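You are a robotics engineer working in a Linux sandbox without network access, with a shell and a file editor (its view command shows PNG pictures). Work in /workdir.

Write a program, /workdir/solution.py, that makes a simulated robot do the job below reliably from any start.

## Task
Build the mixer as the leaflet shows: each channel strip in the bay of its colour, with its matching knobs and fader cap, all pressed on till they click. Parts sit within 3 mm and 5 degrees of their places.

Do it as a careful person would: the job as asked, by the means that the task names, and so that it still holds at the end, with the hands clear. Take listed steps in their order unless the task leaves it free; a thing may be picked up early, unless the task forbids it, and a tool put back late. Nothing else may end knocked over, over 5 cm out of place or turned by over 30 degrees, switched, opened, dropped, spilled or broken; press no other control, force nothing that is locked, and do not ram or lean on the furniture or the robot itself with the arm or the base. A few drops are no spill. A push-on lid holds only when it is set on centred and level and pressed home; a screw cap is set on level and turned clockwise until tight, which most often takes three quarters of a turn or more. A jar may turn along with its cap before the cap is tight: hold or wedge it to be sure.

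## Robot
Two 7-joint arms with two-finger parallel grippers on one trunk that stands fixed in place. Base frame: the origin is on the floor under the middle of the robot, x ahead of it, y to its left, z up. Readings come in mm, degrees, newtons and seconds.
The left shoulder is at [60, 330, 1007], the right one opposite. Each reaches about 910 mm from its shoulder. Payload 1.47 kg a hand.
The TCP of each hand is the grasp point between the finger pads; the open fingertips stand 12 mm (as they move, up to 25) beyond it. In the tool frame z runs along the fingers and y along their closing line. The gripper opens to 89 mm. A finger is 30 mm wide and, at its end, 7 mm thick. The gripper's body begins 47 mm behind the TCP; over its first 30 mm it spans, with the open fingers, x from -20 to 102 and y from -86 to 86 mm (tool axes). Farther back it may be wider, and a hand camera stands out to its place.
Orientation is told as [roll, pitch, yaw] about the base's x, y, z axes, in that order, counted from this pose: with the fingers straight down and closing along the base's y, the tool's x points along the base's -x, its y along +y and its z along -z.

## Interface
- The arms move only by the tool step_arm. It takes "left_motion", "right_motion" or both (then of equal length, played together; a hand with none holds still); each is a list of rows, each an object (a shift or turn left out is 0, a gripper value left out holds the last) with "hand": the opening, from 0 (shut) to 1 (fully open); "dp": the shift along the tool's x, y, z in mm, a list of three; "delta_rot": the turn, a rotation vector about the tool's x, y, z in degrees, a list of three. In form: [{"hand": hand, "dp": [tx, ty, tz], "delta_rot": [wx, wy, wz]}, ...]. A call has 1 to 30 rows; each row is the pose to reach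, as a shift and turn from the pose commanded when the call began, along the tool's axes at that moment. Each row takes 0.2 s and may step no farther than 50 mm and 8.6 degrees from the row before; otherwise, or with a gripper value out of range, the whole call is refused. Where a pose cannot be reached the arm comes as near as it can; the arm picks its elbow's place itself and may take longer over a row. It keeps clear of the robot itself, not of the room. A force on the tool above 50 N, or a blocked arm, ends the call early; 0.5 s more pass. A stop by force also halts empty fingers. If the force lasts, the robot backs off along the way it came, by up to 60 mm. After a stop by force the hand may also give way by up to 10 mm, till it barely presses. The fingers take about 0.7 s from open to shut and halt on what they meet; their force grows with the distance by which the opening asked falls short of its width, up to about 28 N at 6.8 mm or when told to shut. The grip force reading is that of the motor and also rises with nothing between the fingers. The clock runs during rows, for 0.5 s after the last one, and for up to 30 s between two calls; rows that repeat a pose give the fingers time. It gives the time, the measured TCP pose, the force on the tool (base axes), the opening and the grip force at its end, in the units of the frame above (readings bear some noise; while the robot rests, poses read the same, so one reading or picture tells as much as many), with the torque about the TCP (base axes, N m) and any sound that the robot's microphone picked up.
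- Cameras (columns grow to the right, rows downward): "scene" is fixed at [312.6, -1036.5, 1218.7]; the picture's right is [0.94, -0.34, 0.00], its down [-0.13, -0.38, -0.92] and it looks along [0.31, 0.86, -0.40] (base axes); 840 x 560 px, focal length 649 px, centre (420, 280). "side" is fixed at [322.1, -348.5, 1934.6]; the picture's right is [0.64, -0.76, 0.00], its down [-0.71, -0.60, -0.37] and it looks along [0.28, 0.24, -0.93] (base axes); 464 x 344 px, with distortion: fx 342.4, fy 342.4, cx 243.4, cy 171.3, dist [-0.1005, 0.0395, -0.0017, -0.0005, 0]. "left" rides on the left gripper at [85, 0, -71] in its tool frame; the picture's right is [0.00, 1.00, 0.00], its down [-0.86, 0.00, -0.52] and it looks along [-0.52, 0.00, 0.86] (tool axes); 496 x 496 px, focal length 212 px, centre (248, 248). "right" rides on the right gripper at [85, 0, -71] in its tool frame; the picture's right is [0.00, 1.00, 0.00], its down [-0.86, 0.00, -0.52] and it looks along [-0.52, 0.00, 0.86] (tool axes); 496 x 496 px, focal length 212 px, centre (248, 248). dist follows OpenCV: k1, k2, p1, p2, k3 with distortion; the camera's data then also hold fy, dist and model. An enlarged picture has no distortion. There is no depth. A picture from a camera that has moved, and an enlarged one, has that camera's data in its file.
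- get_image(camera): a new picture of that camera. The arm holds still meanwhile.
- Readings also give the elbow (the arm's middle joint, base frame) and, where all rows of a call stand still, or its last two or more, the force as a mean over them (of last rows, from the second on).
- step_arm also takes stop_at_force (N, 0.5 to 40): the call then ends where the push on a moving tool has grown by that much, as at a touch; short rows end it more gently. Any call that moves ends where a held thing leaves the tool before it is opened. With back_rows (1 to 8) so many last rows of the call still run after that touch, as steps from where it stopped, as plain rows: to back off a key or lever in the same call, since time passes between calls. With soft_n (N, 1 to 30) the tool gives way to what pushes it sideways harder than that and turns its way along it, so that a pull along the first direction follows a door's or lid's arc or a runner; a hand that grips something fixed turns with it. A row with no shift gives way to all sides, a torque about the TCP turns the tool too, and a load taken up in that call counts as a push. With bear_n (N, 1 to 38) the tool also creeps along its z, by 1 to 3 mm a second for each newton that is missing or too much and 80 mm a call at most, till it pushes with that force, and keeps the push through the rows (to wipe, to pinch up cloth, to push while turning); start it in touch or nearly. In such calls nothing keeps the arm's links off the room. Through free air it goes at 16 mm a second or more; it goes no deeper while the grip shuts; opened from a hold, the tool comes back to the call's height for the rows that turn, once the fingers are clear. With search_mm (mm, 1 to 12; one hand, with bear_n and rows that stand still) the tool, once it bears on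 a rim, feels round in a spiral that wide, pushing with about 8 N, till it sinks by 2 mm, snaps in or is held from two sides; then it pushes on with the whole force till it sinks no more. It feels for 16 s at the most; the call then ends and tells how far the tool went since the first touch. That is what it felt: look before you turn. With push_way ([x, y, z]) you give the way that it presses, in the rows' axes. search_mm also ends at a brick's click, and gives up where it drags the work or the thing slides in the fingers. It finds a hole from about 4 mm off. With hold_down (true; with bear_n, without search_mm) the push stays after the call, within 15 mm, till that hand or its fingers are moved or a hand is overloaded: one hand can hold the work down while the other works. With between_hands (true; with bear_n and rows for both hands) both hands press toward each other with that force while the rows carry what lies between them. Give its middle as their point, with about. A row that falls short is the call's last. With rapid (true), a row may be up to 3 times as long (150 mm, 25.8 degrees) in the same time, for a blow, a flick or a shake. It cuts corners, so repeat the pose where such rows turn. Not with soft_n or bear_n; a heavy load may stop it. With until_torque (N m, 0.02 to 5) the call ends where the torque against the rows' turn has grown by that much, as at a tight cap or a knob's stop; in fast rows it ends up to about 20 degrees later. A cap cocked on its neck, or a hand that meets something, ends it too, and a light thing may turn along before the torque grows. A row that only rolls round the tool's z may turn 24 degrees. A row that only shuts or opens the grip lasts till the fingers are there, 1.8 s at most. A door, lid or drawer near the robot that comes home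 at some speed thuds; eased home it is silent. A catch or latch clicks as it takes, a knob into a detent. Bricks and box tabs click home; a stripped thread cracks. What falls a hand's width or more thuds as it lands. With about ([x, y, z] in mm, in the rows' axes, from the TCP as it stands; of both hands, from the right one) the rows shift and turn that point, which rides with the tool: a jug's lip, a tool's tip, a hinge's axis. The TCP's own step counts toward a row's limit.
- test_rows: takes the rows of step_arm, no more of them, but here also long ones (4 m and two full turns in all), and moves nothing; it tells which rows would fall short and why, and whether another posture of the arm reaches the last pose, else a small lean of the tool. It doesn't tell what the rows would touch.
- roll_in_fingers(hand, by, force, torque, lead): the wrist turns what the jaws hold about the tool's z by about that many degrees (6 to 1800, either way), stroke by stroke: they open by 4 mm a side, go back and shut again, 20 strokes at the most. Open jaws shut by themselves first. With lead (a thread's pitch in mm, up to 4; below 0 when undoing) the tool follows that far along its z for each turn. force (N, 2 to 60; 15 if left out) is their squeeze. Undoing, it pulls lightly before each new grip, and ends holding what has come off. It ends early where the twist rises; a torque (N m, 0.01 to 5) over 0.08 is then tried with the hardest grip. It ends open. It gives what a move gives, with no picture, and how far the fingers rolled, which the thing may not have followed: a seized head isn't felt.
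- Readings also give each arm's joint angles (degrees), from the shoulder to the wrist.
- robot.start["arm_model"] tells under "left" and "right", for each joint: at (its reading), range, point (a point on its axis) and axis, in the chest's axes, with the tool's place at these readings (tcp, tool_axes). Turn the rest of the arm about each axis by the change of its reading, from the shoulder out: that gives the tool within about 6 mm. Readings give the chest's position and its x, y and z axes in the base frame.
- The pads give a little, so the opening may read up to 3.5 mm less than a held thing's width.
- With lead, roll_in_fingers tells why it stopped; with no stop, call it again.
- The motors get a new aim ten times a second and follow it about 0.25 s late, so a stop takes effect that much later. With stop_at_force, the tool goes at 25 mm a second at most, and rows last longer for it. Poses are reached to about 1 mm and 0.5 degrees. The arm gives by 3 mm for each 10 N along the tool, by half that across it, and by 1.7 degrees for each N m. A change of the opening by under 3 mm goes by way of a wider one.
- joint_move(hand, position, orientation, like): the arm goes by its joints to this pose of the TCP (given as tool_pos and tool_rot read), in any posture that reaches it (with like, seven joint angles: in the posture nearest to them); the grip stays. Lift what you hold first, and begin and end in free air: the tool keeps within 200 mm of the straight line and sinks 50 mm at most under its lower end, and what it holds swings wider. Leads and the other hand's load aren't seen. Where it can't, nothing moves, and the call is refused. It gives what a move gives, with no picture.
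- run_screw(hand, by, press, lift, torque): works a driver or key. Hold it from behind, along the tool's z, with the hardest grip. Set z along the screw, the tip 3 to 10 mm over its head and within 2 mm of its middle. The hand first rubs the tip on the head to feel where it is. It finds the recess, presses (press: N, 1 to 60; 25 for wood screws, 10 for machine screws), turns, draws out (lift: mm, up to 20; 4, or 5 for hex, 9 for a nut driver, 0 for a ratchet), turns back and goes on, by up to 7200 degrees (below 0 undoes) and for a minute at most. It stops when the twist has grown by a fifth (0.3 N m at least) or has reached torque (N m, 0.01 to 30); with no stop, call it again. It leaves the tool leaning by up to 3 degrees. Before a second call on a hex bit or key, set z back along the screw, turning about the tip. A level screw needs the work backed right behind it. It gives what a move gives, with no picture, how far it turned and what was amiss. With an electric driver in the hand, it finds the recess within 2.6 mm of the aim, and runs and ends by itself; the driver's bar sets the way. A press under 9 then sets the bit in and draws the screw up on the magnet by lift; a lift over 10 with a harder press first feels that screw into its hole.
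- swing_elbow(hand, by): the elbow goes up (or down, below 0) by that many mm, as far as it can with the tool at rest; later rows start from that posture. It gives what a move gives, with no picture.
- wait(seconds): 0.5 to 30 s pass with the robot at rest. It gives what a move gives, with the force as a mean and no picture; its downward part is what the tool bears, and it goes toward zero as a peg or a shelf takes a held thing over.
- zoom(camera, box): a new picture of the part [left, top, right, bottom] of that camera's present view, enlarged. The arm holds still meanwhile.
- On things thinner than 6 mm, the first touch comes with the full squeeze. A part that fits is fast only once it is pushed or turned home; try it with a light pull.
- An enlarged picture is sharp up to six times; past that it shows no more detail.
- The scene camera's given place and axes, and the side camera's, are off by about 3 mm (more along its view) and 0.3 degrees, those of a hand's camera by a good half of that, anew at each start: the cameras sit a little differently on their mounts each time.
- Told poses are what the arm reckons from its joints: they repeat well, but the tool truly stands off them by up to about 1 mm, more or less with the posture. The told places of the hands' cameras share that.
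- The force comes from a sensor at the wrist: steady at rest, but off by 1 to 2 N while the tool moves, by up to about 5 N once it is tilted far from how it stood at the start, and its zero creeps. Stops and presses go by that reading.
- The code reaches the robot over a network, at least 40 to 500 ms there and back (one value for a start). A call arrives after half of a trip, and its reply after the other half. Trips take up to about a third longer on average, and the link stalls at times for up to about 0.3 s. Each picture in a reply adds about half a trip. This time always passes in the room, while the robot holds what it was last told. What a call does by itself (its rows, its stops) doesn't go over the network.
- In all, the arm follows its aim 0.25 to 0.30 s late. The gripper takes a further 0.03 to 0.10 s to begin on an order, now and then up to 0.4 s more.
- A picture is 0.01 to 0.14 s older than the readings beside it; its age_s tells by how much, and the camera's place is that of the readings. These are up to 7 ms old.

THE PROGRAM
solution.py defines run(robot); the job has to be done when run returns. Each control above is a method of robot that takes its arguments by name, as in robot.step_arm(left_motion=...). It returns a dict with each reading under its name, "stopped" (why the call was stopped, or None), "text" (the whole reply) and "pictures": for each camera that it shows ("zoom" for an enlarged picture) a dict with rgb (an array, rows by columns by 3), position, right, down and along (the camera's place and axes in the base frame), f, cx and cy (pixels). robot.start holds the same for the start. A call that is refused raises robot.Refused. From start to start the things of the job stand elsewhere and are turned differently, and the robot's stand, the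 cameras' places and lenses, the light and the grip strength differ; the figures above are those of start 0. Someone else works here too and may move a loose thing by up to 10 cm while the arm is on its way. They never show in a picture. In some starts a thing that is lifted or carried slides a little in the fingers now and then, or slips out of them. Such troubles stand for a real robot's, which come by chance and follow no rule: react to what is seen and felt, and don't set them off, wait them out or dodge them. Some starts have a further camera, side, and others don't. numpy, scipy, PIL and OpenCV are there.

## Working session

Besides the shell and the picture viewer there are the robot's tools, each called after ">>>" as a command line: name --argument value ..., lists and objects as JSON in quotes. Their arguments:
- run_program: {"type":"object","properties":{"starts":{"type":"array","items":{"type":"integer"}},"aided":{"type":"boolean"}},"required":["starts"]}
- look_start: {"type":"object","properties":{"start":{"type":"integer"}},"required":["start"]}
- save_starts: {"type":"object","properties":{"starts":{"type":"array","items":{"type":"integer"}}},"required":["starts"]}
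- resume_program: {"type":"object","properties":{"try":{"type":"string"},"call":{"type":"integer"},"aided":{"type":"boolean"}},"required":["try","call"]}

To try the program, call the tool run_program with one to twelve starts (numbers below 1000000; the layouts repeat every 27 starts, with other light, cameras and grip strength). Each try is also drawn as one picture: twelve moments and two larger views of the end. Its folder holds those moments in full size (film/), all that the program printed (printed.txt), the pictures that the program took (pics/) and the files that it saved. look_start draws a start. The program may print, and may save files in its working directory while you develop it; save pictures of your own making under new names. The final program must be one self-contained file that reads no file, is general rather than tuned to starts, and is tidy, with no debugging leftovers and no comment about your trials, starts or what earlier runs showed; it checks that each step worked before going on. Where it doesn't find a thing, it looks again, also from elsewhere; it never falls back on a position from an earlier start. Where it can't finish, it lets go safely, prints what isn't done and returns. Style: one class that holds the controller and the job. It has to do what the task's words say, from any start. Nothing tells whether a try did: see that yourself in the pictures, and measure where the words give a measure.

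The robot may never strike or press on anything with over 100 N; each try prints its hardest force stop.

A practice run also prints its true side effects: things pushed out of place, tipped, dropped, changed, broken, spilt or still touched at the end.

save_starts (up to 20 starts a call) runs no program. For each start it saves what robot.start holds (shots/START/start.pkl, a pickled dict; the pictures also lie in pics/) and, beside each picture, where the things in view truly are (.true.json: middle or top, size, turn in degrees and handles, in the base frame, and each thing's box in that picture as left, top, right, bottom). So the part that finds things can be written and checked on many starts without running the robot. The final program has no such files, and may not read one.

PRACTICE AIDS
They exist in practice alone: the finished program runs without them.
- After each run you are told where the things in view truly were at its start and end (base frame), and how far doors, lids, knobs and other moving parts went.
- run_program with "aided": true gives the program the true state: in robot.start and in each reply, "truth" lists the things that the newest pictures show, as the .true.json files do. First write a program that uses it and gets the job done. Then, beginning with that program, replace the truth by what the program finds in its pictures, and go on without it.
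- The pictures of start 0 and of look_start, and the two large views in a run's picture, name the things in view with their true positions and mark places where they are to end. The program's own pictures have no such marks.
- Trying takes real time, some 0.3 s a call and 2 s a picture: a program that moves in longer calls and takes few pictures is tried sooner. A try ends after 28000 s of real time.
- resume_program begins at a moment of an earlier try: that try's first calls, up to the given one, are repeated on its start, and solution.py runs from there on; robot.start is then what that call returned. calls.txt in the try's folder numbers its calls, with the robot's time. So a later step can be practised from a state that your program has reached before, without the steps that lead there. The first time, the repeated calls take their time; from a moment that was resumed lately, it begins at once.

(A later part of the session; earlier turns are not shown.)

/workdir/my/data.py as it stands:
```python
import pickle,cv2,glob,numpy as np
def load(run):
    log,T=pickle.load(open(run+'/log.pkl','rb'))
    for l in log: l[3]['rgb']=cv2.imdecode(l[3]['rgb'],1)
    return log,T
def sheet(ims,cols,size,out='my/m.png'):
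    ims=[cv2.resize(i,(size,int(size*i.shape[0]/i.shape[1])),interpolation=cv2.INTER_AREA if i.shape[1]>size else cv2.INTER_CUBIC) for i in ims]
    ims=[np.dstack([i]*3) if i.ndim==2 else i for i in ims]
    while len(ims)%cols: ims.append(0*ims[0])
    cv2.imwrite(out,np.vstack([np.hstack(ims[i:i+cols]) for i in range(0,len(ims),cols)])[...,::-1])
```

```bash
cd /workdir; sed -n 1,290p src/80_builder.py
```

```text
# ---------------------------------------------------------------- the robot's program

class MixerBuilder:
    """Moves the arms, finds the frame and the parts, and builds the mixer part by part.

    A step that does not work raises RuntimeError; the part is then looked at anew and tried again."""

    def __init__(self, robot):
        self.robot = robot
        self.readings = dict(robot.start)
        self.arms = [self.read_arm(hand) for hand in SIDES]
        self.random = np.random.default_rng(0)
        self.clutter = np.full(MAP_SHAPE, 75, np.float32)
        self.frame, self.area = None, None
        self.seats, self.loose, self.tried = [], [], []
        self.clicked = False
        self.troubles = (RuntimeError, robot.Refused)

    # ------------------------------------------------------------ controller

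    def call(self, control, **arguments):
        reply = getattr(self.robot, control)(**arguments)
        self.readings.update(reply)
        for sound in re.findall(r'\b(?:snap|pop)\b', reply['text']):
            self.clicked = sound == 'snap'
        return reply

    def read_arm(self, hand):
        """The model of an arm and of its camera, and its state."""
        start = self.robot.start
        told, picture = start['arm_model'][hand], start['pictures'][hand]
        chest = raised(pose(start['chest position'], np.array(start['chest axes']).T), -DESK)
        arm = Record(hand=hand, side=SIDES[hand], joints=np.array(told['at']), limits=np.array(told['range']),
                     points=apply(chest, told['point']), axes=unit(np.array(told['axis'])) @ chest[:3, :3].T,
                     f=picture['f'], size=len(picture['rgb']), correction=pose(), desk=DESK,
                     parked=False, plan=None, held=None, failed=[])
        arm.tool = arm.commanded = self.measured(arm)
        arm.mount = np.linalg.inv(arm.tool) @ raised(lens_of(picture), -DESK)
        return arm

    def measured(self, arm):
        axes = Rotation.from_euler('xyz', self.readings[arm.hand + '_tool_rot'], degrees=True).as_matrix()
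        return raised(pose(self.readings[arm.hand + '_tool_pos'], axes @ TOOL_DOWN), -arm.desk)

    def opening(self, arm):
        return self.readings[arm.hand + '_gripper_width']

    def set_opening(self, arm, opening):
        self.call('step_arm', **{arm.hand + '_motion': [{'hand': opening / FULL_OPENING}] * 2})

    def check_hold(self, arm):
        if arm.held is not None and abs(self.opening(arm) + 1 - arm.plan.grip.width) > 3.5:
            raise RuntimeError('the part is not in the fingers as it should be')

    def move(self, arm, goal, step=40, **options):
        """Moves the tool straight to goal; returns whether it went all the way. Without options it has to."""
        step = max(step, apart(arm.commanded, goal)[0] / 27)
        path = np.linalg.inv(arm.commanded) @ (glide(arm, arm.commanded, goal, step) + [goal] * 2)
        rows = [{'dp': row[:3, 3].tolist(), 'delta_rot': turn_of(row[:3, :3]).tolist()} for row in path]
        stopped = self.call('step_arm', **{arm.hand + '_motion': rows}, **options)['stopped']
        now = self.measured(arm)
        there = apart(now, goal)[0] < 4
        if stopped or not (there or options):
            arm.commanded = now
        else:
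            arm.commanded = midway(now, goal) if there else goal
        self.check_hold(arm)
        if not options and (stopped or apart(now, goal)[0] > 15):
            raise RuntimeError(f'the {arm.hand} arm did not get there')
        return not stopped

    def lower(self, arm, goal, force, step=10):
        """Moves until the goal or a touch; returns how far the tool is left from the goal."""
        self.move(arm, goal, step, stop_at_force=force)
        return apart(self.measured(arm), goal)[0]

    def rise(self, arm, by):
        self.move(arm, raised(self.measured(arm), by), 12)

    def lift(self, arm, way):
        """Lifts the held part with a light pull; returns whether it came along freely."""
        return self.move(arm, shifted(self.measured(arm), way), 8, stop_at_force=5)

    def seated(self):
        return [Record(kind=seat.kind, colour=seat.colour, pose=self.frame.pose @ seat.offset)
                for seat in self.seats if seat.done]

    def layers(self, but=None, wary=False):
        """The map of all that a hand may run into, but for one part; if wary, with room for a strip that is lost."""
        things = [self.frame, *self.seated(), *self.loose] if self.frame else []
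        if wary and any(self.missing(colour, ['strip']) > 0 for colour in COLOURS):
            things.append(Record(kind='frame', pose=raised(self.frame.pose, 45)))
        return widened(stamped(self.clutter, [thing for thing in things if thing is not but]))

    def travel(self, arm, goal):
        """Takes the tool up, over everything in the way, and down to goal."""
        for other in self.arms:
            if other is not arm and not other.parked:
                self.park(other)
        self.fly(arm, goal)

    def park(self, arm):
        self.fly(arm, self.looking(arm, (520, 450 * arm.side, 370), 0))
        arm.parked = True

    def fly(self, arm, goal):
        arm.parked = False
        points, layers = gripper_points(round(self.opening(arm))), self.layers(arm.plan and arm.plan.part, wary=True)
        if arm.held is not None:
            points = np.vstack([points, apply(arm.held, solid_points(arm.plan.part.kind, 5))])

        def gaps(tools):
            return clearance(layers, tools, points)[:, -1]

        way = np.array([arm.commanded, *glide(arm, arm.commanded, goal, 20)])
        height = np.max(way[:, 2, 3] - gaps(way)) + 18
        if height > arm.commanded[2, 3] + 3:
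            self.move(arm, raised(arm.commanded, height - arm.commanded[2, 3]), 25)
        descent = max(0, height - goal[2, 3])
        self.swing(arm, raised(goal, descent), gaps)
        if not descent:
            self.move(arm, goal)
        elif self.lower(arm, goal, 8) > 5:
            raise RuntimeError('something is in the way')

    def swing(self, arm, goal, gaps):
        """Goes to goal by the joints, in an easy posture, on the first way that is clear and is accepted."""
        ends = postures(arm, goal)
        if not ends:
            raise RuntimeError(f'the place is out of the {arm.hand} arm\'s reach')
        for end, (stride, arch) in itertools.product(ends, ROUTES if arm.held is None else ROUTES[2:]):
            stages = route(arm, np.array(self.readings[arm.hand + '_joint angles']), end, stride, arch)
            tools = arm_chain(arm, np.linspace(stages[:-1], stages[1:], 25, axis=1).reshape(-1, 7))[0]
            astray = tools[:, :3, 3] - np.linspace(*tools[[0, -1], :3, 3], len(tools))
            if gaps(tools).min() > 6 and np.linalg.norm(astray, axis=1).max() < 120:
                goals = [*arm_chain(arm, stages)[0][1:-1], goal]
                if all(self.pose_arm(arm, *stage) for stage in zip(goals, stages[1:])):
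                    return
        self.move(arm, goal)

    def pose_arm(self, arm, goal, joints):
        """One move by the joints; returns whether the robot accepted it."""
        angles = Rotation.from_matrix(goal[:3, :3] @ TOOL_DOWN).as_euler('xyz', degrees=True)
        try:
            stopped = self.call('joint_move', hand=arm.hand, position=raised(goal, arm.desk)[:3, 3].tolist(),
                                orientation=angles.tolist(), like=joints.tolist())['stopped']
        except self.robot.Refused:
            return False
        arm.commanded = self.measured(arm) if stopped else goal
        self.check_hold(arm)
        if stopped:
            raise RuntimeError(f'the {arm.hand} arm did not get there ({stopped})')
        return True

    # ------------------------------------------------------------ looking

    @staticmethod
    def looking(arm, place, heading, tilt=LOOK_TILT):
        """The tool pose that puts the camera at a place."""
        axes = aim(heading, tilt)
        return pose(np.asarray(place) - axes @ arm.mount[:3, 3], axes)

    def look(self, arm, target=None, half=0):
        """A view from the hand's camera: whole, or enlarged to what lies within half of a target."""
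        tool = self.measured(arm)
        if target is None:
            picture = self.call('get_image', camera=arm.hand)['pictures'][arm.hand]
        else:
            local = apply(np.linalg.inv(tool @ arm.mount), target)
            radius = int(np.clip(arm.f * half / local[2], arm.size / 12 + 1, arm.size / 2))
            middle = np.clip(arm.size / 2 + arm.f * local[:2] / local[2], radius, arm.size - radius).astype(int)
            box = np.append(middle - radius, middle + radius).tolist()
            picture = self.call('zoom', camera=arm.hand, box=box)['pictures']['zoom']
        view = Record(rgb=picture['rgb'], f=picture['f'], centre=np.array([picture['cx'], picture['cy']]) - 0.5,
                      tool=tool, lens=raised(lens_of(picture) @ arm.correction, -arm.desk), opening=self.opening(arm))
        view.free = unblocked(view)
        return view

    def look_from(self, arm, place, heading, tilt=LOOK_TILT, target=None, half=0):
        """Takes the camera to a place, at a tilt that the arm can reach there, and looks."""
        tools = [self.looking(arm, place, heading, tilt + more) for more in (0, -15, 15, -30, 28)]
        self.travel(arm, next((tool for tool in tools if postures(arm, tool)), tools[0]))
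        return self.look(arm, target, half)

    def look_around(self, place, offsets, half=0):
        """Views of a place from offsets: along the arm's way there, across it, and up."""
        arm = max(self.arms, key=lambda arm: arm.side * place[1] - 240 * arm.parked)
        out = bearing(place - arm.points[0])
        return [self.look_from(arm, place + yawed(out) @ offset, out, LOOK_TILT, place if half else None, half)
                for offset in offsets]

    def sweep(self, arm, scatter=0):
        """Views of the arm's side of the desk, from places that are off the usual ones by up to scatter."""
        return [self.look_from(arm, place + self.random.uniform(-scatter, scatter, 3) * [1, 1, 0], heading, tilt)
                for place, heading, tilt in SURVEY[arm.hand]]

    def survey(self):
        """Views of the whole desk, which also calibrate the cameras and give the desk's height."""
        views = []
        for arm in self.arms[::-1]:
            own = self.sweep(arm)
            arm.correction, points = calibrate(own)
            level = commonest(points[(np.abs(points[:, 1]) < 450) & (np.abs(points[:, 2]) < 40), 2], 2)
            arm.desk, arm.commanded = arm.desk + level, raised(arm.commanded, -level)
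            for view in own:
                view.tool, view.lens = raised(view.tool, -level), raised(view.lens @ arm.correction, -level)
            views += own
        return views

    def empty_bays(self):
        return [not any(seat.done and seat.offset[1, 3] == side for seat in self.seats) for side in BAYS]

    def locate_frame(self, views, arms):
        """Finds the frame in the views, or else in new ones; returns the views."""
        for arm in [*arms * 2, None]:
            found = views and find_frame(views, self.empty_bays())
            if found:
                self.frame = Record(kind='frame', pose=found.pose)
                return views
            if arm:
                views = views + self.sweep(arm, 50)
        raise RuntimeError('the frame is not to be seen')

    def contrast(self, colour, place):
        """The colour that sets a part off at a place: none, if it lies on the strip of its own colour."""
        own = [thing for thing in self.seated() if (thing.kind, thing.colour) == ('strip', colour)]
        return None if any(covers(thing, place, 6) for thing in own) else colour

    def inspect(self, colour, near, strip):
        """Takes note of the loose part of a colour that two close views show near a pose, if there is one."""
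        height, half, measure = (265, 110, measure_strip) if strip else (225, 45, measure_small)
        views = self.look_around(near[:3, 3], [(-70, -100, height), (-70, 100, height)], half)
        found = measure(views, self.contrast(colour, near[:3, 3]), near, [(self.frame.pose, SOLIDS['frame'])])
        inside = apply(found.pose, box_corners((-3, -3, -3), (3, 3, 3)) + [0, 0, 17 * strip])
        known = self.loose + [thing for thing in self.seated() if thing.kind != 'strip']
        if (found.quality > 0.52 and found.score > 6 and colour_share(views, colour, inside) > 0.3
                and not any(covers(thing, found.pose[:3, 3]) for thing in known)):
            self.loose.append(Record(kind=found.kind, colour=colour, pose=found.pose, sure=True))

    def missing(self, colour, kinds):
        """How many parts of a colour and of the kinds are still to be found."""
        wanted = [seat for seat in self.seats if not seat.done]
        return np.subtract(*(sum(thing.colour == colour and thing.kind in kinds for thing in things)
                             for things in (wanted, self.loose)))

    def patches(self, views, colour, strip):
        """Patches on the desk and on the mixer that may be parts not yet known: new and clear ones first."""
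        height, *sizes = (38, (25, 65), (115, 190)) if strip else (14, (7, 26), (9, 36))
        views = [without_parts(view, [part for part in self.loose if part.colour == colour]) for view in views]
        inward = np.linalg.inv(self.frame.pose)
        found = [patch for patch in blobs(views, colour, height, *sizes) if not covers(self.frame, patch.place)
                 and -280 < apply(inward, patch.place)[0] < 170 and abs(patch.place[1]) < 720]
        if strip or self.seated():
            found += [patch for patch in blobs(views, colour, height + DECK - 12 * strip, *sizes)
                      if np.all(np.abs(apply(inward, patch.place)[:2]) < (85, 130))]
        return sorted(found, key=lambda patch: (sum(np.linalg.norm(patch.place - place) < 12 for place in self.tried),
                                                -patch.clarity))

    def gather(self, views):
        """Looks closely at the patches in the views until all parts are known."""
        for strip, colour in itertools.product((True, False), COLOURS):
            kinds = ['strip'] if strip else ['knob', 'cap']
            for patch in self.patches(views, colour, strip)[:5] if self.missing(colour, kinds) > 0 else []:
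                self.inspect(colour, pose(patch.place - [0, 0, 14 * strip], yawed(patch.yaw)), strip)
                if self.missing(colour, kinds) <= 0:
                    break
                self.tried.append(patch.place)

    def comb(self, kind, colour):
        """Looks for a knob or cap that lies on the strip of its own colour."""
        for plate in [thing.pose for thing in self.seated() if (thing.kind, thing.colour) == ('strip', colour)]:
            views = self.look_around(apply(plate, (0, 0, 28)), [(-60, -90, 240), (-60, 90, 240)], 90)
            taken = [thing.pose[:3, 3] for thing in self.seated() if thing.kind != 'strip']
            self.inspect(colour, scan_plate(views, kind, plate, taken).pose, False)

    def review(self, part):
        """Measures a part anew where it is thought to be; if it is not there, looks for it round about."""
        self.loose = [other for other in self.loose if other is not part]
        self.inspect(part.colour, part.pose, part.kind == 'strip')
        if self.missing(part.colour, [part.kind]) > 0:
            self.gather(self.look_around(part.pose[:3, 3] * [1, 1, 0], [(-40, -130, 310), (-70, 0, 310), (-40, 130, 310)]))
        if self.missing(part.colour, [part.kind]) > 0 and covers(self.frame, part.pose[:3, 3], 40):
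            self.comb(part.kind, part.colour)

    def search(self, seat):
        """The loose parts that belong in a seat; where none is known, the desk is searched again."""
        for part in [part for part in self.loose if not part.sure]:
            self.review(part)
```

```bash
cd /workdir; sed -n 290,560p src/80_builder.py; cat my/debug.py; cat my/ed.py; cat my/build.sh
```

```text
            self.review(part)
        for arm in [*self.arms[::1 if seat.kind == 'strip' else -1] * 2, None]:
            parts = [part for part in self.loose if (part.kind, part.colour) == (seat.kind, seat.colour)]
            if parts or not arm:
                return parts
            self.gather(self.sweep(arm, 50))

    def take_stock(self):
        """Finds the frame, its seats, the parts, and what else stands on the desk."""
        views = self.locate_frame(self.survey(), self.arms)
        sides = dict(zip(read_labels(views, self.frame.pose), BAYS))
        self.seats = [Record(name=f'{colour} {name}', step=step, kind=kind, colour=colour,
                             offset=pose((x, sides[colour], z)), done=False)
                      for step, (name, kind, colours, x, z) in enumerate(LEAFLET) for colour in colours]
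        walls = keep_out(self.frame.pose)
        self.clutter = np.maximum(self.clutter, walls)
        self.gather(views)
        places = np.array([thing.pose[:2, 3] for thing in (self.frame, *self.loose)])
        self.area = places.min(0) + [10, 0], np.array([self.frame.pose[0, 3], places[:, 1].max()])
        self.clutter = np.maximum(map_clutter(views, [self.frame, *self.loose], self.area[0][0] - 25), walls)

    # ------------------------------------------------------------ handling

    def spots(self, part):
        return free_spots(self.layers(part)[..., 1], part.kind, self.area, self.random)

    def choose(self, seat, parts):
        """The cheapest move of one of the parts toward filling a seat, or None."""
        seated = self.frame.pose @ seat.offset
        seats = turned_all_round(seated, 180 if seat.kind == 'cap' else 360)
        plans = [plan_move(part, np.array(seats), self.arms, self.layers(part), self.spots(part)) for part in parts]
        return min(filter(None, plans), key=lambda plan: plan.cost, default=None)

    def pick_up(self, plan):
        """Hovers over the part, measures it once more, and takes it."""
        arm, part, grip = plan.arm, plan.part, plan.grip
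        part.sure = False
        self.set_opening(arm, grip.opening)
        self.travel(arm, raised(part.pose @ grip.tool, 35))
        view = self.look(arm, part.pose[:3, 3], 110 if part.kind == 'strip' else 30)
        found = fit(MODELS[part.kind], [view], scattered(part.pose, 3), [4, 4, 0.7, 1, 1, 1.5], 4,
                    self.contrast(part.colour, part.pose[:3, 3]), blockers=[(self.frame.pose, SOLIDS['frame'])])
        if found.quality < 0.45:
            raise RuntimeError('the part is no longer where it was')
        part.pose = found.pose
        tool, up = part.pose @ grip.tool, part.pose[:3, :3] @ plan.rest[:, 2]
        self.move(arm, shifted(tool, 24 * up))
        if self.lower(arm, tool, 5, 6) > 4:
            raise RuntimeError('the fingers met something')
        self.set_opening(arm, 0)
        arm.plan, arm.held = plan, np.linalg.inv(self.measured(arm)) @ part.pose
        arm.held[1, 3] = np.linalg.inv(grip.tool)[1, 3]
        if not self.lift(arm, 20 * up):
            self.let_go(arm)
            raise RuntimeError('the part is stuck')

    def let_go(self, arm):
        """Opens the fingers as far as they were before the grip, and takes them up."""
        opening, arm.plan, arm.held = arm.plan.grip.opening, None, None
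        self.set_opening(arm, opening)
        self.rise(arm, 25)

    def put_down(self, arm, spot):
        """Sets the held part down at a spot."""
        part, grip = arm.plan.part, arm.plan.grip
        (released,), (landed,) = set_down(part.kind, arm.plan.rest, grip, spot[None])
        tool = released @ np.linalg.inv(arm.held)
        self.travel(arm, raised(tool, 12))
        if self.lower(arm, raised(tool, -3), 4, 3) > 11:
            raise RuntimeError('the spot is not free')
        part.pose = landed
        self.let_go(arm)

    def sight(self, arm, seat, offset):
        """Measures the held part and the frame in one view from over the seat; returns the tool's pose in it."""
        part, strip = arm.plan.part, seat.kind == 'strip'
        hover = shifted(offset, (0, 0, 58) if strip else (0, 42 * arm.side, 28))
        for again in (False, True):
            self.travel(arm, self.frame.pose @ hover @ np.linalg.inv(arm.held))
            view = self.look(arm, apply(self.frame.pose, hover[:3, 3] * [1, 1, 0] + [10, 0, 0]), 170 if strip else 85)
            held = measure_held(view, part, view.tool @ arm.held)
            if held.quality < 0.45:
                raise RuntimeError('the part is not seen in the fingers')
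            arm.held = np.linalg.inv(view.tool) @ held.pose
            blockers = [(held.pose, SOLIDS[part.kind])]
            frame = fit(frame_model(self.empty_bays()), [view], scattered(self.frame.pose, 3),
                        [4, 4, 2, 0.2, 0.2, 1], 3, blockers=blockers)
            if frame.quality > 0.4:
                self.frame.pose = frame.pose
                seated = frame.pose @ offset
                tool = seated @ np.linalg.inv(arm.held)
                costs = grip_costs([arm], self.layers(part), [Record(tool=pose(), opening=arm.plan.grip.opening)],
                                   raised(tool, STRIP_DROP * strip)[None])
                if costs.min() > BARRED:
                    raise RuntimeError('the part has shifted too far in the fingers')
                self.move(arm, raised(tool, hover[2, 3] - offset[2, 3]), 20)
                return tool
            if not again:
                self.locate_frame([], [arm])
        raise RuntimeError('the frame is not seen under the hand')

    def press(self, arm, home, force):
        """Presses down toward a tool pose; returns how far above it the tool is left."""
        self.move(arm, raised(home, -force), 2, stop_at_force=force)
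        return self.measured(arm)[2, 3] - home[2, 3]

    def drop_in(self, arm, tool):
        """Lets a strip down into its bay; returns whether it went in."""
        self.move(arm, raised(tool, 40))
        return self.lower(arm, raised(tool, STRIP_DROP), 4, 4) < 4

    def put_on(self, arm, tool):
        """Presses a knob or cap onto its shaft, feeling for it if need be; returns whether it went on."""
        self.move(arm, raised(tool, 15), 8)
        self.move(arm, raised(tool, 14))
        if self.press(arm, tool, 7) > 5 and not self.clicked:
            self.move(arm, arm.commanded, bear_n=10, search_mm=3, push_way=(-arm.commanded[2, :3]).tolist())
        return self.clicked or self.measured(arm)[2, 3] - tool[2, 3] < 5

    def pushing(self, seat, axes, along=0):
        """The tool pose whose fingertips rest on a seated part, some way along it."""
        top = apply(self.frame.pose @ seat.offset, (along, 0, TOPS[seat.kind]))
        tips = [axes @ (x, 0, fingertip(PUSHES[seat.kind][0])) for x in (-16, 16)]
        return pose(top - min(tips, key=lambda tip: tip[2]), axes)

    def push_home(self, arm, seat, part):
        """Presses the part that rests in a seat with the fingertips until it has clicked."""
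        (opening, pushes), axes, heights = PUSHES[seat.kind], arm.commanded[:3, :3], []
        part.sure = False
        for along, force in pushes:
            if not self.clicked:
                home = self.pushing(seat, axes, along)
                self.set_opening(arm, opening)
                self.lower(arm, raised(home, 18), 8)
                heights.append(self.press(arm, home, force))
                self.rise(arm, 25)
        if not self.clicked and np.abs(heights).max() > 2.5:
            raise RuntimeError('the part does not click home')
        self.loose, seat.done = [other for other in self.loose if other is not part], True

    def mount(self, arm, seat):
        """Puts the held part in its seat."""
        part, offset = arm.plan.part, np.linalg.inv(self.frame.pose) @ arm.plan.goal
        offset[:3, 3] = seat.offset[:3, 3]
        for _ in range(3):
            tool, self.clicked = self.sight(arm, seat, offset), False
            if (self.drop_in if seat.kind == 'strip' else self.put_on)(arm, tool) or not self.lift(arm, (0, 0, 25)):
                part.pose = tool @ arm.held
                self.let_go(arm)
                return self.push_home(arm, seat, part)
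        raise RuntimeError('the part does not go into its seat')

    def finish(self, seat, part):
        """Presses home a part that is found resting in its seat."""
        tools = np.array([raised(self.pushing(seat, self.frame.pose[:3, :3] @ aim(0, tilt)), 35) for tilt in (30, 45)])
        costs = np.array([reach_cost(arm, tools) for arm in self.arms])
        arm, tool = np.unravel_index(costs.argmin(), costs.shape)
        self.set_opening(self.arms[arm], PUSHES[seat.kind][0])
        self.travel(self.arms[arm], tools[tool])
        self.clicked = False
        self.push_home(self.arms[arm], seat, part)

    def set_aside(self, arm):
        """Puts the held part down at a free spot nearby."""
        part, grip = arm.plan.part, arm.plan.grip
        grip.width = self.opening(arm) + 1
        grip.opening = min(round(grip.width) + 12, FULL_OPENING)
        spots = self.spots(part)
        if not len(spots):
            raise RuntimeError('there is no free spot')
        costs = grip_costs([arm], self.layers(part), [grip], set_down(part.kind, arm.plan.rest, grip, spots)[0])[0, 0]
        costs += np.linalg.norm(spots[:, :3, 3] - arm.commanded[:3, 3], axis=1) / 100
        self.put_down(arm, spots[costs.argmin()])

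    def release(self, arm):
        """Lets go of the part where the hand is: lowers it until it rests, unless it has slipped out."""
        part = arm.plan.part
        part.pose = self.measured(arm) @ arm.held
        if self.opening(arm) > 4:
            self.lower(arm, raised(self.measured(arm), -part.pose[2, 3]), 4)
            part.pose = self.measured(arm) @ arm.held
        else:
            part.pose[2, 3] = BODIES[part.kind][1][2] + 4 + DECK * covers(self.frame, part.pose[:3, 3])
        self.let_go(arm)

    def recover(self, arm):
        """After a step that failed: frees the hand of what it still holds, and takes it clear."""
        for attempt in range(5):
            try:
                if arm.held is None:
                    return self.rise(arm, 25)
                return (self.set_aside if attempt < 3 and self.opening(arm) > 4 else self.release)(arm)
            except self.troubles as trouble:
                print(f'While getting the {arm.hand} hand clear: {trouble}')

    def advance(self, seat, plan):
        """Carries out a plan; a tool pose at which that fails is avoided from then on."""
        risky = plan.part.pose @ plan.grip.tool
        try:
            self.pick_up(plan)
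            risky = plan.goal @ plan.grip.tool
            if plan.into_seat:
                self.mount(plan.arm, seat)
            else:
                self.put_down(plan.arm, plan.goal)
        except self.troubles:
            plan.arm.failed.append(risky)
            raise

    def install(self, seat):
        """Takes a part to a seat, by way of other grips where need be."""
        pressed = False
        for _ in range(10):
            try:
                parts = [] if seat.done else self.search(seat)
                resting = [part for part in parts if rests_in(part, self.frame.pose @ seat.offset)]
                if resting and not pressed:
                    pressed = True
                    self.finish(seat, resting[0])
                elif plan := self.choose(seat, parts):
                    self.advance(seat, plan)
                else:
                    return
            except self.troubles as trouble:
                print(f'{seat.name}: {trouble}')
                for arm in self.arms:
                    if not arm.parked:
                        self.recover(arm)

    # ------------------------------------------------------------ the job

    def build(self):
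        """Goes through the leaflet's steps; within a step, what did not work gets a second turn."""
        self.take_stock()
        for step in range(len(LEAFLET)):
            for seat in [seat for seat in self.seats if seat.step == step] * 2:
                if seat.kind == 'strip' or not self.empty_bays()[BAYS.index(seat.offset[1, 3])]:
                    self.install(seat)

    def run(self):
        try:
            self.build()
        except self.troubles as trouble:
            print(f'Giving up: {trouble}')
        for arm in self.arms:
            try:
                self.park(arm)
            except self.troubles:
                self.recover(arm)
        left = [seat.name for seat in self.seats if not seat.done] if self.seats else ['the whole mixer']
        print(f"Not done: {', '.join(left)}." if left else 'The mixer is built.')


def run(robot):
    MixerBuilder(robot).run()


# ===== DEV ONLY =====
import pickle, time, sys, traceback
np.set_printoptions(suppress=True, precision=1, linewidth=170)
_S = Record(n=0, k=0, b=None, truth=None)
_F = []
def _p(*a):
    if not _F: _F.append(open('log.txt', 'w'))
    _print(f'[{_S.n}]', *a, file=_F[0], flush=True)
import builtins; _print = builtins.print
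def print(*a): _p('!!', *a)
def _d(T): return f"{T[:3,3]} {Rotation.from_matrix(T[:3,:3]).as_euler('xyz',degrees=True)}"
def _t(T): return 'h%.0f t%.0f' % (heading_of(T), np.degrees(np.arcsin(T[2, 0])))
_call = MixerBuilder.call
def call(self, control, **a):
    _S.b = self
    try: r = _call(self, control, **a)
    except self.robot.Refused as e:
        _p('REFUSED', control, str(e)[:200]); raise
    _S.n += 1
    if r.get('truth'): _S.truth = r['truth']
    ex = [l for l in r['text'].split('\n') if l and l != r['stopped'] and not l.startswith(('t:', 'left_', 'right_', 'chest', 'left joints', 'right joints', 'stops so')) and 'times; it has' not in l and l != 'taken']
    if control in ('step_arm', 'joint_move') and (ex or r['stopped']):
        h = a.get('hand') or ('left' if 'left_motion' in a else 'right')
        _p('  ', control, (r['stopped'] or '').replace('the force on the tool changed by as much as was asked; the commanded pose now lies on the row\'s line, as far along as the tool got', 'TOUCH'), '|', ' / '.join(ex)[:230], 'F', r[h + '_wrist_force'], 'w', r[h + '_gripper_width'])
    return r
MixerBuilder.call = call
_fit = fit
def fit(model, views, guesses, spread, reach, colour=None, axes=np.eye(3), blockers=()):
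    r = _fit(model, views, guesses, spread, reach, colour, axes, blockers)
    who = sys._getframe(1).f_code.co_name
    if who not in ('measure_small', 'measure_strip', 'scan_plate'):
        g = np.array(guesses).reshape(-1, 4, 4); g0 = g[len(g) // 2].copy(); g0[:3, 3] = g[:, :3, 3].mean(0)
        _p('   fit', who, 'q%.2f s%.0f' % (r.quality, r.score), 'd', r.pose[:3, 3] - g0[:3, 3], turn_of(r.pose[:3, :3] @ g0[:3, :3].T), 'at', r.pose[:3, 3])
    _LOG.append((_S.n, who, [v.id for v in views], colour, r.pose, r.quality, np.array(guesses)[:200] if who not in ('measure_small', 'measure_strip', 'scan_plate') else None,
                 next((k for k, m in MODELS.items() if m is model), None) or (_S.b.empty_bays()), blockers))
    return r
_LOG, _VIEWS, _PLANS = [], [], []
_look = MixerBuilder.look
def look(self, arm, *a):
    v = _look(self, arm, *a); v.id = len(_VIEWS); v.n = _S.n; v.hand = arm.hand; v.truth = _S.truth; _VIEWS.append(v); return v
MixerBuilder.look = look
def _wrap(name, show):
    f = getattr(MixerBuilder, name)
    def g(self, *a, **k):
        r = f(self, *a, **k); show(self, r, *a); return r
    setattr(MixerBuilder, name, g)
_inspect = MixerBuilder.inspect
def inspect(self, c, near, strip):
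    n = len(self.loose); _inspect(self, c, near, strip); r = self.loose[-1] if len(self.loose) > n else None
    _p('inspect', c, near[:3, 3], 'q', '%.2f' % (_LOG[-1][5] if strip else max(l[5] for l in _LOG[-8:] if l[1] == 'measure_small')), r and (r.kind + ' ' + _d(r.pose)))
MixerBuilder.inspect = inspect
_wrap('survey', lambda s, r: _p('survey', [(a.hand, float(round(a.desk, 1)), a.correction[:3, 3]) for a in s.arms]))
def _plan(s, r, seat, parts):
    if seat.done: return
    _p('PLAN', seat.name, 't', s.readings['t'], r and f"{r.arm.hand} {r.part.pose[:3,3]} {_t(r.part.pose @ r.grip.tool)} open {r.grip.opening} sw {r.grip.swing} -> {'SEAT ' + _t(r.goal @ r.grip.tool) if r.into_seat else r.goal[:3,3]} cost {r.cost:.1f}")
    _PLANS.append((_S.n, pickle.dumps((s.frame, s.seats, s.loose, seat, r))))
_wrap('choose', _plan)
_move = MixerBuilder.move
def move(self, arm, goal, step=40, **o):
    r = _move(self, arm, goal, step, **o); who = sys._getframe(1).f_code.co_name
    e = self.measured(arm)[:3, 3] - goal[:3, 3]
    if who in ('put_on', 'press') or not r or np.linalg.norm(e) > 2.5: _p('   move', who, 'err', e, 'F', self.readings[arm.hand + '_wrist_force'])
    return r
MixerBuilder.move = move
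_sight = MixerBuilder.sight
def sight(self, arm, seat, offset):
    R = _S.stress
    if R is not None and seat.name not in _S.dropped and R.random() < (_S.p_strip if seat.kind == 'strip' else 0.45):
        _S.dropped.add(seat.name)
        st = seat.kind == 'strip'; d = np.array([R.uniform(-25, 25), R.uniform(-60, 60), 0]) * (R.random() < 0.7)
        h = shifted(offset, d + [0, 0, 58 if st else 34]); h[1, 3] = np.clip(h[1, 3], -90, 90)
        self.travel(arm, self.frame.pose @ h @ np.linalg.inv(arm.held))
        v = arm.commanded[:3, :3].T @ (yawed(R.uniform(0, 360)) @ [R.uniform(0, 8), 0, 0])
        w = (self.opening(arm) + 10) / FULL_OPENING
        self.call('step_arm', **{arm.hand + '_motion': [{'dp': (v * k).tolist(), 'hand': w} for k in (1, 2, 3, 3)]})
        arm.commanded = self.measured(arm); self.set_opening(arm, 0)
        _p('!! STRESS drop', seat.name, h[:3, 3]); self.check_hold(arm)
    return _sight(self, arm, seat, offset)
MixerBuilder.sight = sight
STRESS = {2229.6: 0, 777.9: 0.5, 259.6: 0, 570.9: 0.5}
def run(robot):
    key = round(float(np.sum(robot.start['pictures']['scene']['position'])), 1)
    _S.stress, _S.dropped = (np.random.default_rng(int(abs(key) * 10)) if key in STRESS else None), set(); _S.p_strip = STRESS.get(key, 0)
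    b = MixerBuilder(robot)
    try: b.run()
    except BaseException: _p('!!', traceback.format_exc())
    for v in _VIEWS: v.rgb = cv2.imencode('.jpg', v.rgb, [cv2.IMWRITE_JPEG_QUALITY, 97, cv2.IMWRITE_JPEG_SAMPLING_FACTOR, cv2.IMWRITE_JPEG_SAMPLING_FACTOR_444])[1]; v.free = None
    pickle.dump(dict(views=_VIEWS, fits=_LOG, plans=_PLANS, clutter=b.clutter.astype(np.int16), arms=b.arms, area=b.area), open('dev.pkl', 'wb'))
    _print('OK' if b.seats and all(s.done for s in b.seats) else 'INCOMPLETE')
    _p('END', 'OK' if b.seats and all(s.done for s in b.seats) else 'INCOMPLETE', 't', b.readings['t'], 'pics', len(_VIEWS))
def sub(path, old, new, count=1):
    path='/workdir/'+path; s=open(path).read(); assert s.count(old)>=1, (path, old); assert count!=1 or s.count(old)==1, (path, old, s.count(old)); open(path,'w').write(s.replace(old,new))
def between(path, start, end, new):
    path='/workdir/'+path; s=open(path).read(); a=s.index(start); b=s.index(end,a); open(path,'w').write(s[:a]+new+s[b:])
H,G,V,T,F,P,B=['src/'+n+'.py' for n in ('00_head','10_geometry','20_views','30_fit','40_find','50_plan','80_builder')]; D='my/debug.py'
#!/bin/sh
cd /workdir; cat src/*.py > solution.py
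[ "$1" = dev ] && cat my/debug.py >> solution.py
python -c "import solution" && rm -rf __pycache__; wc -l solution.py
```

```bash
cd /workdir; cat my/lib.py my/rep.sh my/show.sh; ls runs; ls runs/* | head -60; df -h . | tail -1; free -m
```

```text
import glob,pickle,time,sys,os
for _f in sorted(glob.glob('/workdir/src/[0-7]*.py')): exec(compile(open(_f).read(),_f,'exec'))
np.set_printoptions(suppress=True,precision=2,linewidth=170)
from data import load,sheet
def lean(axis): return np.degrees(np.arccos(np.clip(axis[2], -1, 1)))
TOLD=np.linalg.inv(pose())  # set below
def told_mount():
    s=pickle.load(open('/workdir/shots/0/start.pkl','rb'))
    tool=pose(s['left_tool_pos'],Rotation.from_euler('xyz',s['left_tool_rot'],degrees=True).as_matrix()@TOOL_DOWN)
    return np.linalg.inv(tool)@lens_of(s['pictures']['left'])
def mk(l,corr=np.eye(4),desk=0):
    p=l[3]; v=Record(rgb=p['rgb'],f=p['f'],centre=np.array([p['cx'],p['cy']])-.5,tool=raised(l[2],-desk),lens=raised(lens_of(p)@corr,-desk),opening=88.8,hand=l[1],tag=l[0],truth=l[4])
    v.free=unblocked(v); return v
def scene(run):
    L,T=load(run); f=run+'/cal.pkl'
    if not os.path.exists(f):
        C={}
        for h in('left','right'):
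            corr,pts=calibrate([mk(l) for l in L if l[0]=='survey' and l[1]==h]); C[h]=(corr,commonest(pts[:,2],2))
            print(run,h,len(pts),corr[:3,3],turn_of(corr[:3,:3]),round(C[h][1],2))
        pickle.dump(C,open(f,'wb'))
    C=pickle.load(open(f,'rb'))
    return [mk(l,*C[l[1]]) for l in L],T
RUNS=sorted(glob.glob('/workdir/runs/01[01]*'))
def overlay(model,view,P,colour=None,crop=None,size=240,gamma=.75):
    lv,ac,w,off,st=[a[0] for a in match_edges(model,P[None],view,edge_image(view,colour),0.8,colour,())]
    uv=project(view,lv+P[:3,3]); im=(255*(view.rgb/255.)**gamma).astype(np.uint8); o=np.zeros(2); k=size/im.shape[1]
    if crop:
        r=int(crop*view.f/np.linalg.norm(P[:3,3]-view.lens[:3,3])); o=np.clip(project(view,P[:3,3]).astype(int)-r,0,max(0,496-2*r)); im=im[o[1]:o[1]+2*r,o[0]:o[0]+2*r]; k=size/im.shape[1]
    im=cv2.resize(im,(size,size),interpolation=cv2.INTER_CUBIC if k>1 else cv2.INTER_AREA)
    for p,ww,s,d in zip(uv,w,st,off):
        if ww>0: cv2.circle(im,tuple(int(a) for a in ((p-o+.5)*k-.5)*16),20,(0,255,255) if s/(1+(d/.4)**2)>.4 else (255,0,255),-1,cv2.LINE_AA,4)
    return im
def colour_at(v,P):
    uv=project(v,P).astype(int); sub=v.rgb[uv[1]-25:uv[1]+25,uv[0]-25:uv[0]+25]
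    return max(HUES,key=lambda c:likeness(Record(rgb=sub),c).mean())
def pairs():
    for r in RUNS:
        V,T=scene(r); C=[v for v in V if v.tag=='close']
        for a,b in zip(C[::2],C[1::2]):
            P=np.array(a.truth['centre'])-[0,0,760]
            yield r[-9:],[a,b],a.truth,P,colour_at(a,P)
def tips(kind,P,yaw=0):
    if kind=='strip':
        return [pose(P+[0,0,dz]+yawed(yaw)@[dx,0,0],yawed(yaw+a)@turn(t)) for t in[(0,0,0),(0,6,0),(0,-6,0),(20,0,0),(-20,0,0),(85,0,0),(-85,0,0)] for a in(0,180) for dz in(-6,4) for dx in(-8,8)]
def parts_of(r):
    V,T=scene(r); S=[v for v in V if v.tag=='survey']; P=[Record(kind='frame',pose=pickle.load(open(r+'/frame.pkl','rb')))]
    for t in T:
        c=np.array(t['centre'])-[0,0,760]
        if 'strip' in t['name']: P.append(Record(kind='strip',pose=pose(c-[0,0,8],yawed(t['yaw']+90))))
        else: P.append(Record(kind='knob' if 'knob' in t['name'] else 'cap',pose=pose(c,yawed(t['yaw']+90))))
    return S,P
def arm_of(hand,s=None):
    s=s or pickle.load(open('/workdir/shots/0/start.pkl','rb')); told=s['arm_model'][hand]
    chest = pose(np.array(s['chest position'])-[0,0,760], np.array(s['chest axes']).T)
    tool=pose(np.array(s[hand+'_tool_pos'])-[0,0,760],Rotation.from_euler('xyz',s[hand+'_tool_rot'],degrees=True).as_matrix()@TOOL_DOWN)
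    return Record(failed=[],hand=hand,side=SIDES[hand],joints=np.array(told['at']), limits=np.array(told['range']), tool=tool,points=apply(chest, told['point']), axes=unit(np.array(told['axis'])) @ chest[:3, :3].T)
def dev(run):
    D=pickle.load(open(glob.glob(f'/workdir/runs/{run}*')[-1]+'/dev.pkl','rb')) if not os.path.isdir(run) else pickle.load(open(run+'/dev.pkl','rb'))
    return Record(**D)
def vw(D,i):
    v=D.views[i]
    if v.free is None: v.rgb=cv2.imdecode(v.rgb,1); v.free=unblocked(v)
    return v
def plan_at(D,n): return pickle.loads([p for k,p in D.plans if k<=n][-1])
#!/bin/sh
for d in /workdir/runs/$1_*; do echo "== $(basename $d) $(grep -c PLAN $d/log.txt) plans; $(grep END $d/log.txt)"; grep -E '!!|Error|REFUSED|^  File|PLAN .* None|pop' $d/log.txt | grep -v "mixer is built" | cut -c1-${3:-150} | head -${2:-8}; done
#!/bin/sh
# show.sh RUN_start from to [width] [grep -v pattern]
awk -F'[][]' -v a=$2 -v b=$3 '$2>=a && $2<=b' /workdir/runs/$1/log.txt | sed 's/step_arm stopped in row [0-9]* //; s/move //; s/  */ /g' | grep -vE "${5:-zzzz}" | cut -c1-${4:-150}
002_start1
004_start0
005_start0
007_start0
008_start0
009_start0
010_start19
011_start113
011_start129
011_start22
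011_start28
011_start35
011_start50
011_start57
011_start65
011_start7
011_start80
011_start85
011_start94
012_start0
013_start0
014_start0
015_start0
016_start0
017_start0
018_start270
018_start271
018_start275
018_start277
018_start289
018_start293
019_start0
021_start303
021_start307
021_start313
021_start318
021_start326
021_start327
021_start328
021_start332
021_start333
021_start336
021_start338
021_start350
runs/002_start1:
pics

runs/004_start0:
calls.txt
film
film.png
pics
printed.txt
solution.py

runs/005_start0:
calls.txt
film
film.png
pics
printed.txt
solution.py

runs/007_start0:
calls.txt
film
film.png
log.pkl
pics
printed.txt
solution.py

runs/008_start0:
calls.txt
f.png
film
film.png
g_end.png
g_hand.png
g_in.png
g_over.png
pics
printed.txt
r_end.png
r_hand.png
r_in.png
r_over.png
solution.py

runs/009_start0:
calls.txt
film
film.png
k0.png
k1.png
k2.png
log.pkl
pics
printed.txt
solution.py

runs/010_start19:
cal.pkl
calls.txt
/dev/vda        252G  5.9G   76G   8% /
               total        used        free      shared  buff/cache   available
Mem:            3984         345        3379          13         494        3638
Swap:              0           0           0
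```

```bash
cd /workdir; grep -n "PLAN" runs/021_start326/log.txt | cut -c1-140 | head -40; sh my/show.sh 021_start326 420 470 170
```

```text
23:[162] PLAN green strip t 245.9 right [636.4  89.7  24.8] h-2 t30 open 53 sw 0 -> SEAT h-0 t30 cost 1.6
30:[183] PLAN yellow strip t 280.5 left [644.7 371.8  24.9] h-19 t38 open 53 sw 0 -> SEAT h0 t38 cost 0.2
42:[216] PLAN red strip t 330.1 left [638.5 152.7  24.8] h-2 t30 open 53 sw 0 -> SEAT h0 t30 cost 1.6
54:[244] PLAN white strip t 371.9 right [640.5 215.6  25.1] h-2 t45 open 53 sw 0 -> SEAT h0 t45 cost 2.6
61:[270] PLAN blue strip t 414.2 left [680.6 277.6  24.7] h-5 t45 open 53 sw 0 -> SEAT h-0 t45 cost 1.3
68:[295] PLAN red rear knob t 455.3 right [ 766.8 -499.1    8.1] h-2 t30 open 28 sw 0 -> [ 686.7 -496.7    8. ] cost 6.3
73:[321] PLAN red rear knob t 498.4 right [ 687.1 -493.7   16.2] h-44 t38 open 28 sw 0 -> SEAT h15 t38 cost 1.1
82:[340] PLAN yellow rear knob t 530.1 right [ 571.1 -588.1    8.4] h-12 t38 open 28 sw 0 -> SEAT h15 t38 cost 1.0
91:[361] PLAN green rear knob t 568.8 right [ 556.8 -474.5   16.3] h-72 t30 open 28 sw 0 -> SEAT h-0 t30 cost 0.9
100:[381] PLAN blue rear knob t 604.9 right [ 537.2 -164.8    8.5] h-55 t30 open 28 sw 0 -> SEAT h-0 t30 cost 0.8
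109:[401] PLAN white rear knob t 640.5 right [ 593.9 -513.3   16.3] h-4 t30 open 28 sw 0 -> SEAT h-0 t30 cost 0.8
118:[421] PLAN red front knob t 674.5 right [ 615.3 -573.7    7.6] h-80 t31 open 28 sw 0 -> [ 562.2 -584.5    0. ] cost 15.8
123:[445] PLAN red front knob t 713.4 right [ 562.2 -581.6    7.5] h-124 t54 open 28 sw 70 -> [ 604.5 -503.2    8. ] cost 6.7
128:[468] PLAN red front knob t 750.6 right [ 607.3 -498.1   16.4] h-92 t30 open 28 sw 0 -> SEAT h15 t30 cost 0.8
137:[487] PLAN yellow front knob t 781.6 right [ 724.4 -585.8    8.5] h-78 t30 open 28 sw 0 -> [ 619.9 -584.2    0. ] cost 6.2
142:[511] PLAN yellow front knob t 819.8 right [ 620.9 -581.5    8.5] h-81 t30 open 28 sw 0 -> SEAT h-0 t30 cost 0.8
151:[530] PLAN green front knob t 849.2 right [ 725.8 -279.5    8.3] h35 t38 open 28 sw 0 -> SEAT h-0 t38 cost 1.8
160:[551] PLAN blue front knob t 883.6 right [ 863.4 -516.1    8.5] h-7 t30 open 28 sw 0 -> SEAT h75 t30 cost 3.4
169:[571] PLAN white front knob t 916.2 right [ 718.3 -242.5    8. ] h85 t0 open 22 sw 0 -> [ 602.4 -180.4    0. ] cost 10.9
174:[593] PLAN white front knob t 953.6 right [ 602.  -180.1    8.4] h75 t30 open 28 sw 0 -> SEAT h-15 t30 cost 0.8
183:[613] PLAN red fader cap t 987.4 right [ 733.4 -345.7   11.5] h33 t29 open 36 sw 0 -> SEAT h90 t52 cost 7.3
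202:[662] PLAN yellow fader cap t 1078.1 right [ 513.1 -494.1    6.6] h-79 t30 open 26 sw 0 -> SEAT h0 t30 cost 0.0
213:[687] PLAN green fader cap t 1120.5 right [ 600.7 -232.4    6.9] h69 t30 open 26 sw 0 -> SEAT h-0 t30 cost 0.0
223:[707] PLAN blue fader cap t 1154.2 right [605.5 -17.3   6.9] h114 t30 open 26 sw 0 -> SEAT h-0 t30 cost 1.4
241:[786] PLAN blue fader cap t 1281.6 right [ 692.6 -126.5   46. ] h-75 t25 open 25 sw 0 -> [ 597.4 -115.5    0. ] cost 19.6
247:[799] PLAN blue fader cap t 1302.5 left [ 692.5 -126.3   45.9] h-74 t32 open 25 sw 0 -> [564.1 -78.3   0. ] cost 20.1
253:[818] PLAN blue fader cap t 1334.1 right [ 691.7 -126.2   45.7] h106 t50 open 25 sw 0 -> [ 606.8 -112.7    0. ] cost 22.1
264:[902] PLAN blue fader cap t 1454.2 right [ 698.6 -125.6   49.3] h104 t66 open 36 sw 0 -> [557.2 -68.9   0. ] cost 20.9
267:[930] PLAN blue fader cap t 1503.0 right [555.7 -69.4   7. ] h-4 t31 open 25 sw 0 -> [563.8 -99.4   0. ] cost 15.1
272:[952] PLAN blue fader cap t 1537.0 right [563.7 -97.1   7.2] h-24 t54 open 36 sw 70 -> [ 589.3 -337.8    8. ] cost 15.1
277:[975] PLAN blue fader cap t 1574.8 right [ 588.5 -334.1   14.5] h4 t15 open 26 sw 0 -> SEAT h-0 t15 cost 0.4
289:[997] PLAN white fader cap t 1610.7 right [ 676.4 -266.2    6.6] h59 t28 open 26 sw 0 -> SEAT h-0 t30 cost 0.0
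[421] PLAN red front knob t 674.5 right [ 615.3 -573.7 7.6] h-80 t31 open 28 sw 0 -> [ 562.2 -584.5 0. ] cost 15.8
[426] fit pick_up q0.81 s19 d [ 0.4 -0.2 -0. ] [-0.2 0.1 -0.2] at [ 615.6 -573.8 7.6]
[437] (right hand): TOUCH | F [-1.1, -0.8, 0.6] w 14.8
[437] lower err [-0. -0.3 1.8] F [-1.1, -0.8, 0.6]
[445] inspect red [ 562.2 -584.5 8.9] q 0.81 knob [ 562.2 -581.6 7.5] [ 88.2 59.3 144.5]
[445] PLAN red front knob t 713.4 right [ 562.2 -581.6 7.5] h-124 t54 open 28 sw 70 -> [ 604.5 -503.2 8. ] cost 6.7
[449] fit pick_up q0.84 s17 d [ 0.5 0.1 -0.2] [-0.2 0.1 0. ] at [ 562.7 -581.5 7.3]
[460] (right hand): TOUCH | F [0.3, 0.6, 0.7] w 15.2
[460] lower err [ 0.4 -0.3 2.9] F [0.3, 0.6, 0.7]
[468] inspect red [ 604.5 -503.2 16.5] q 0.94 knob [ 607.3 -498.1 16.4] [ -0. -0. -106.8]
[468] PLAN red front knob t 750.6 right [ 607.3 -498.1 16.4] h-92 t30 open 28 sw 0 -> SEAT h15 t30 cost 0.8
```

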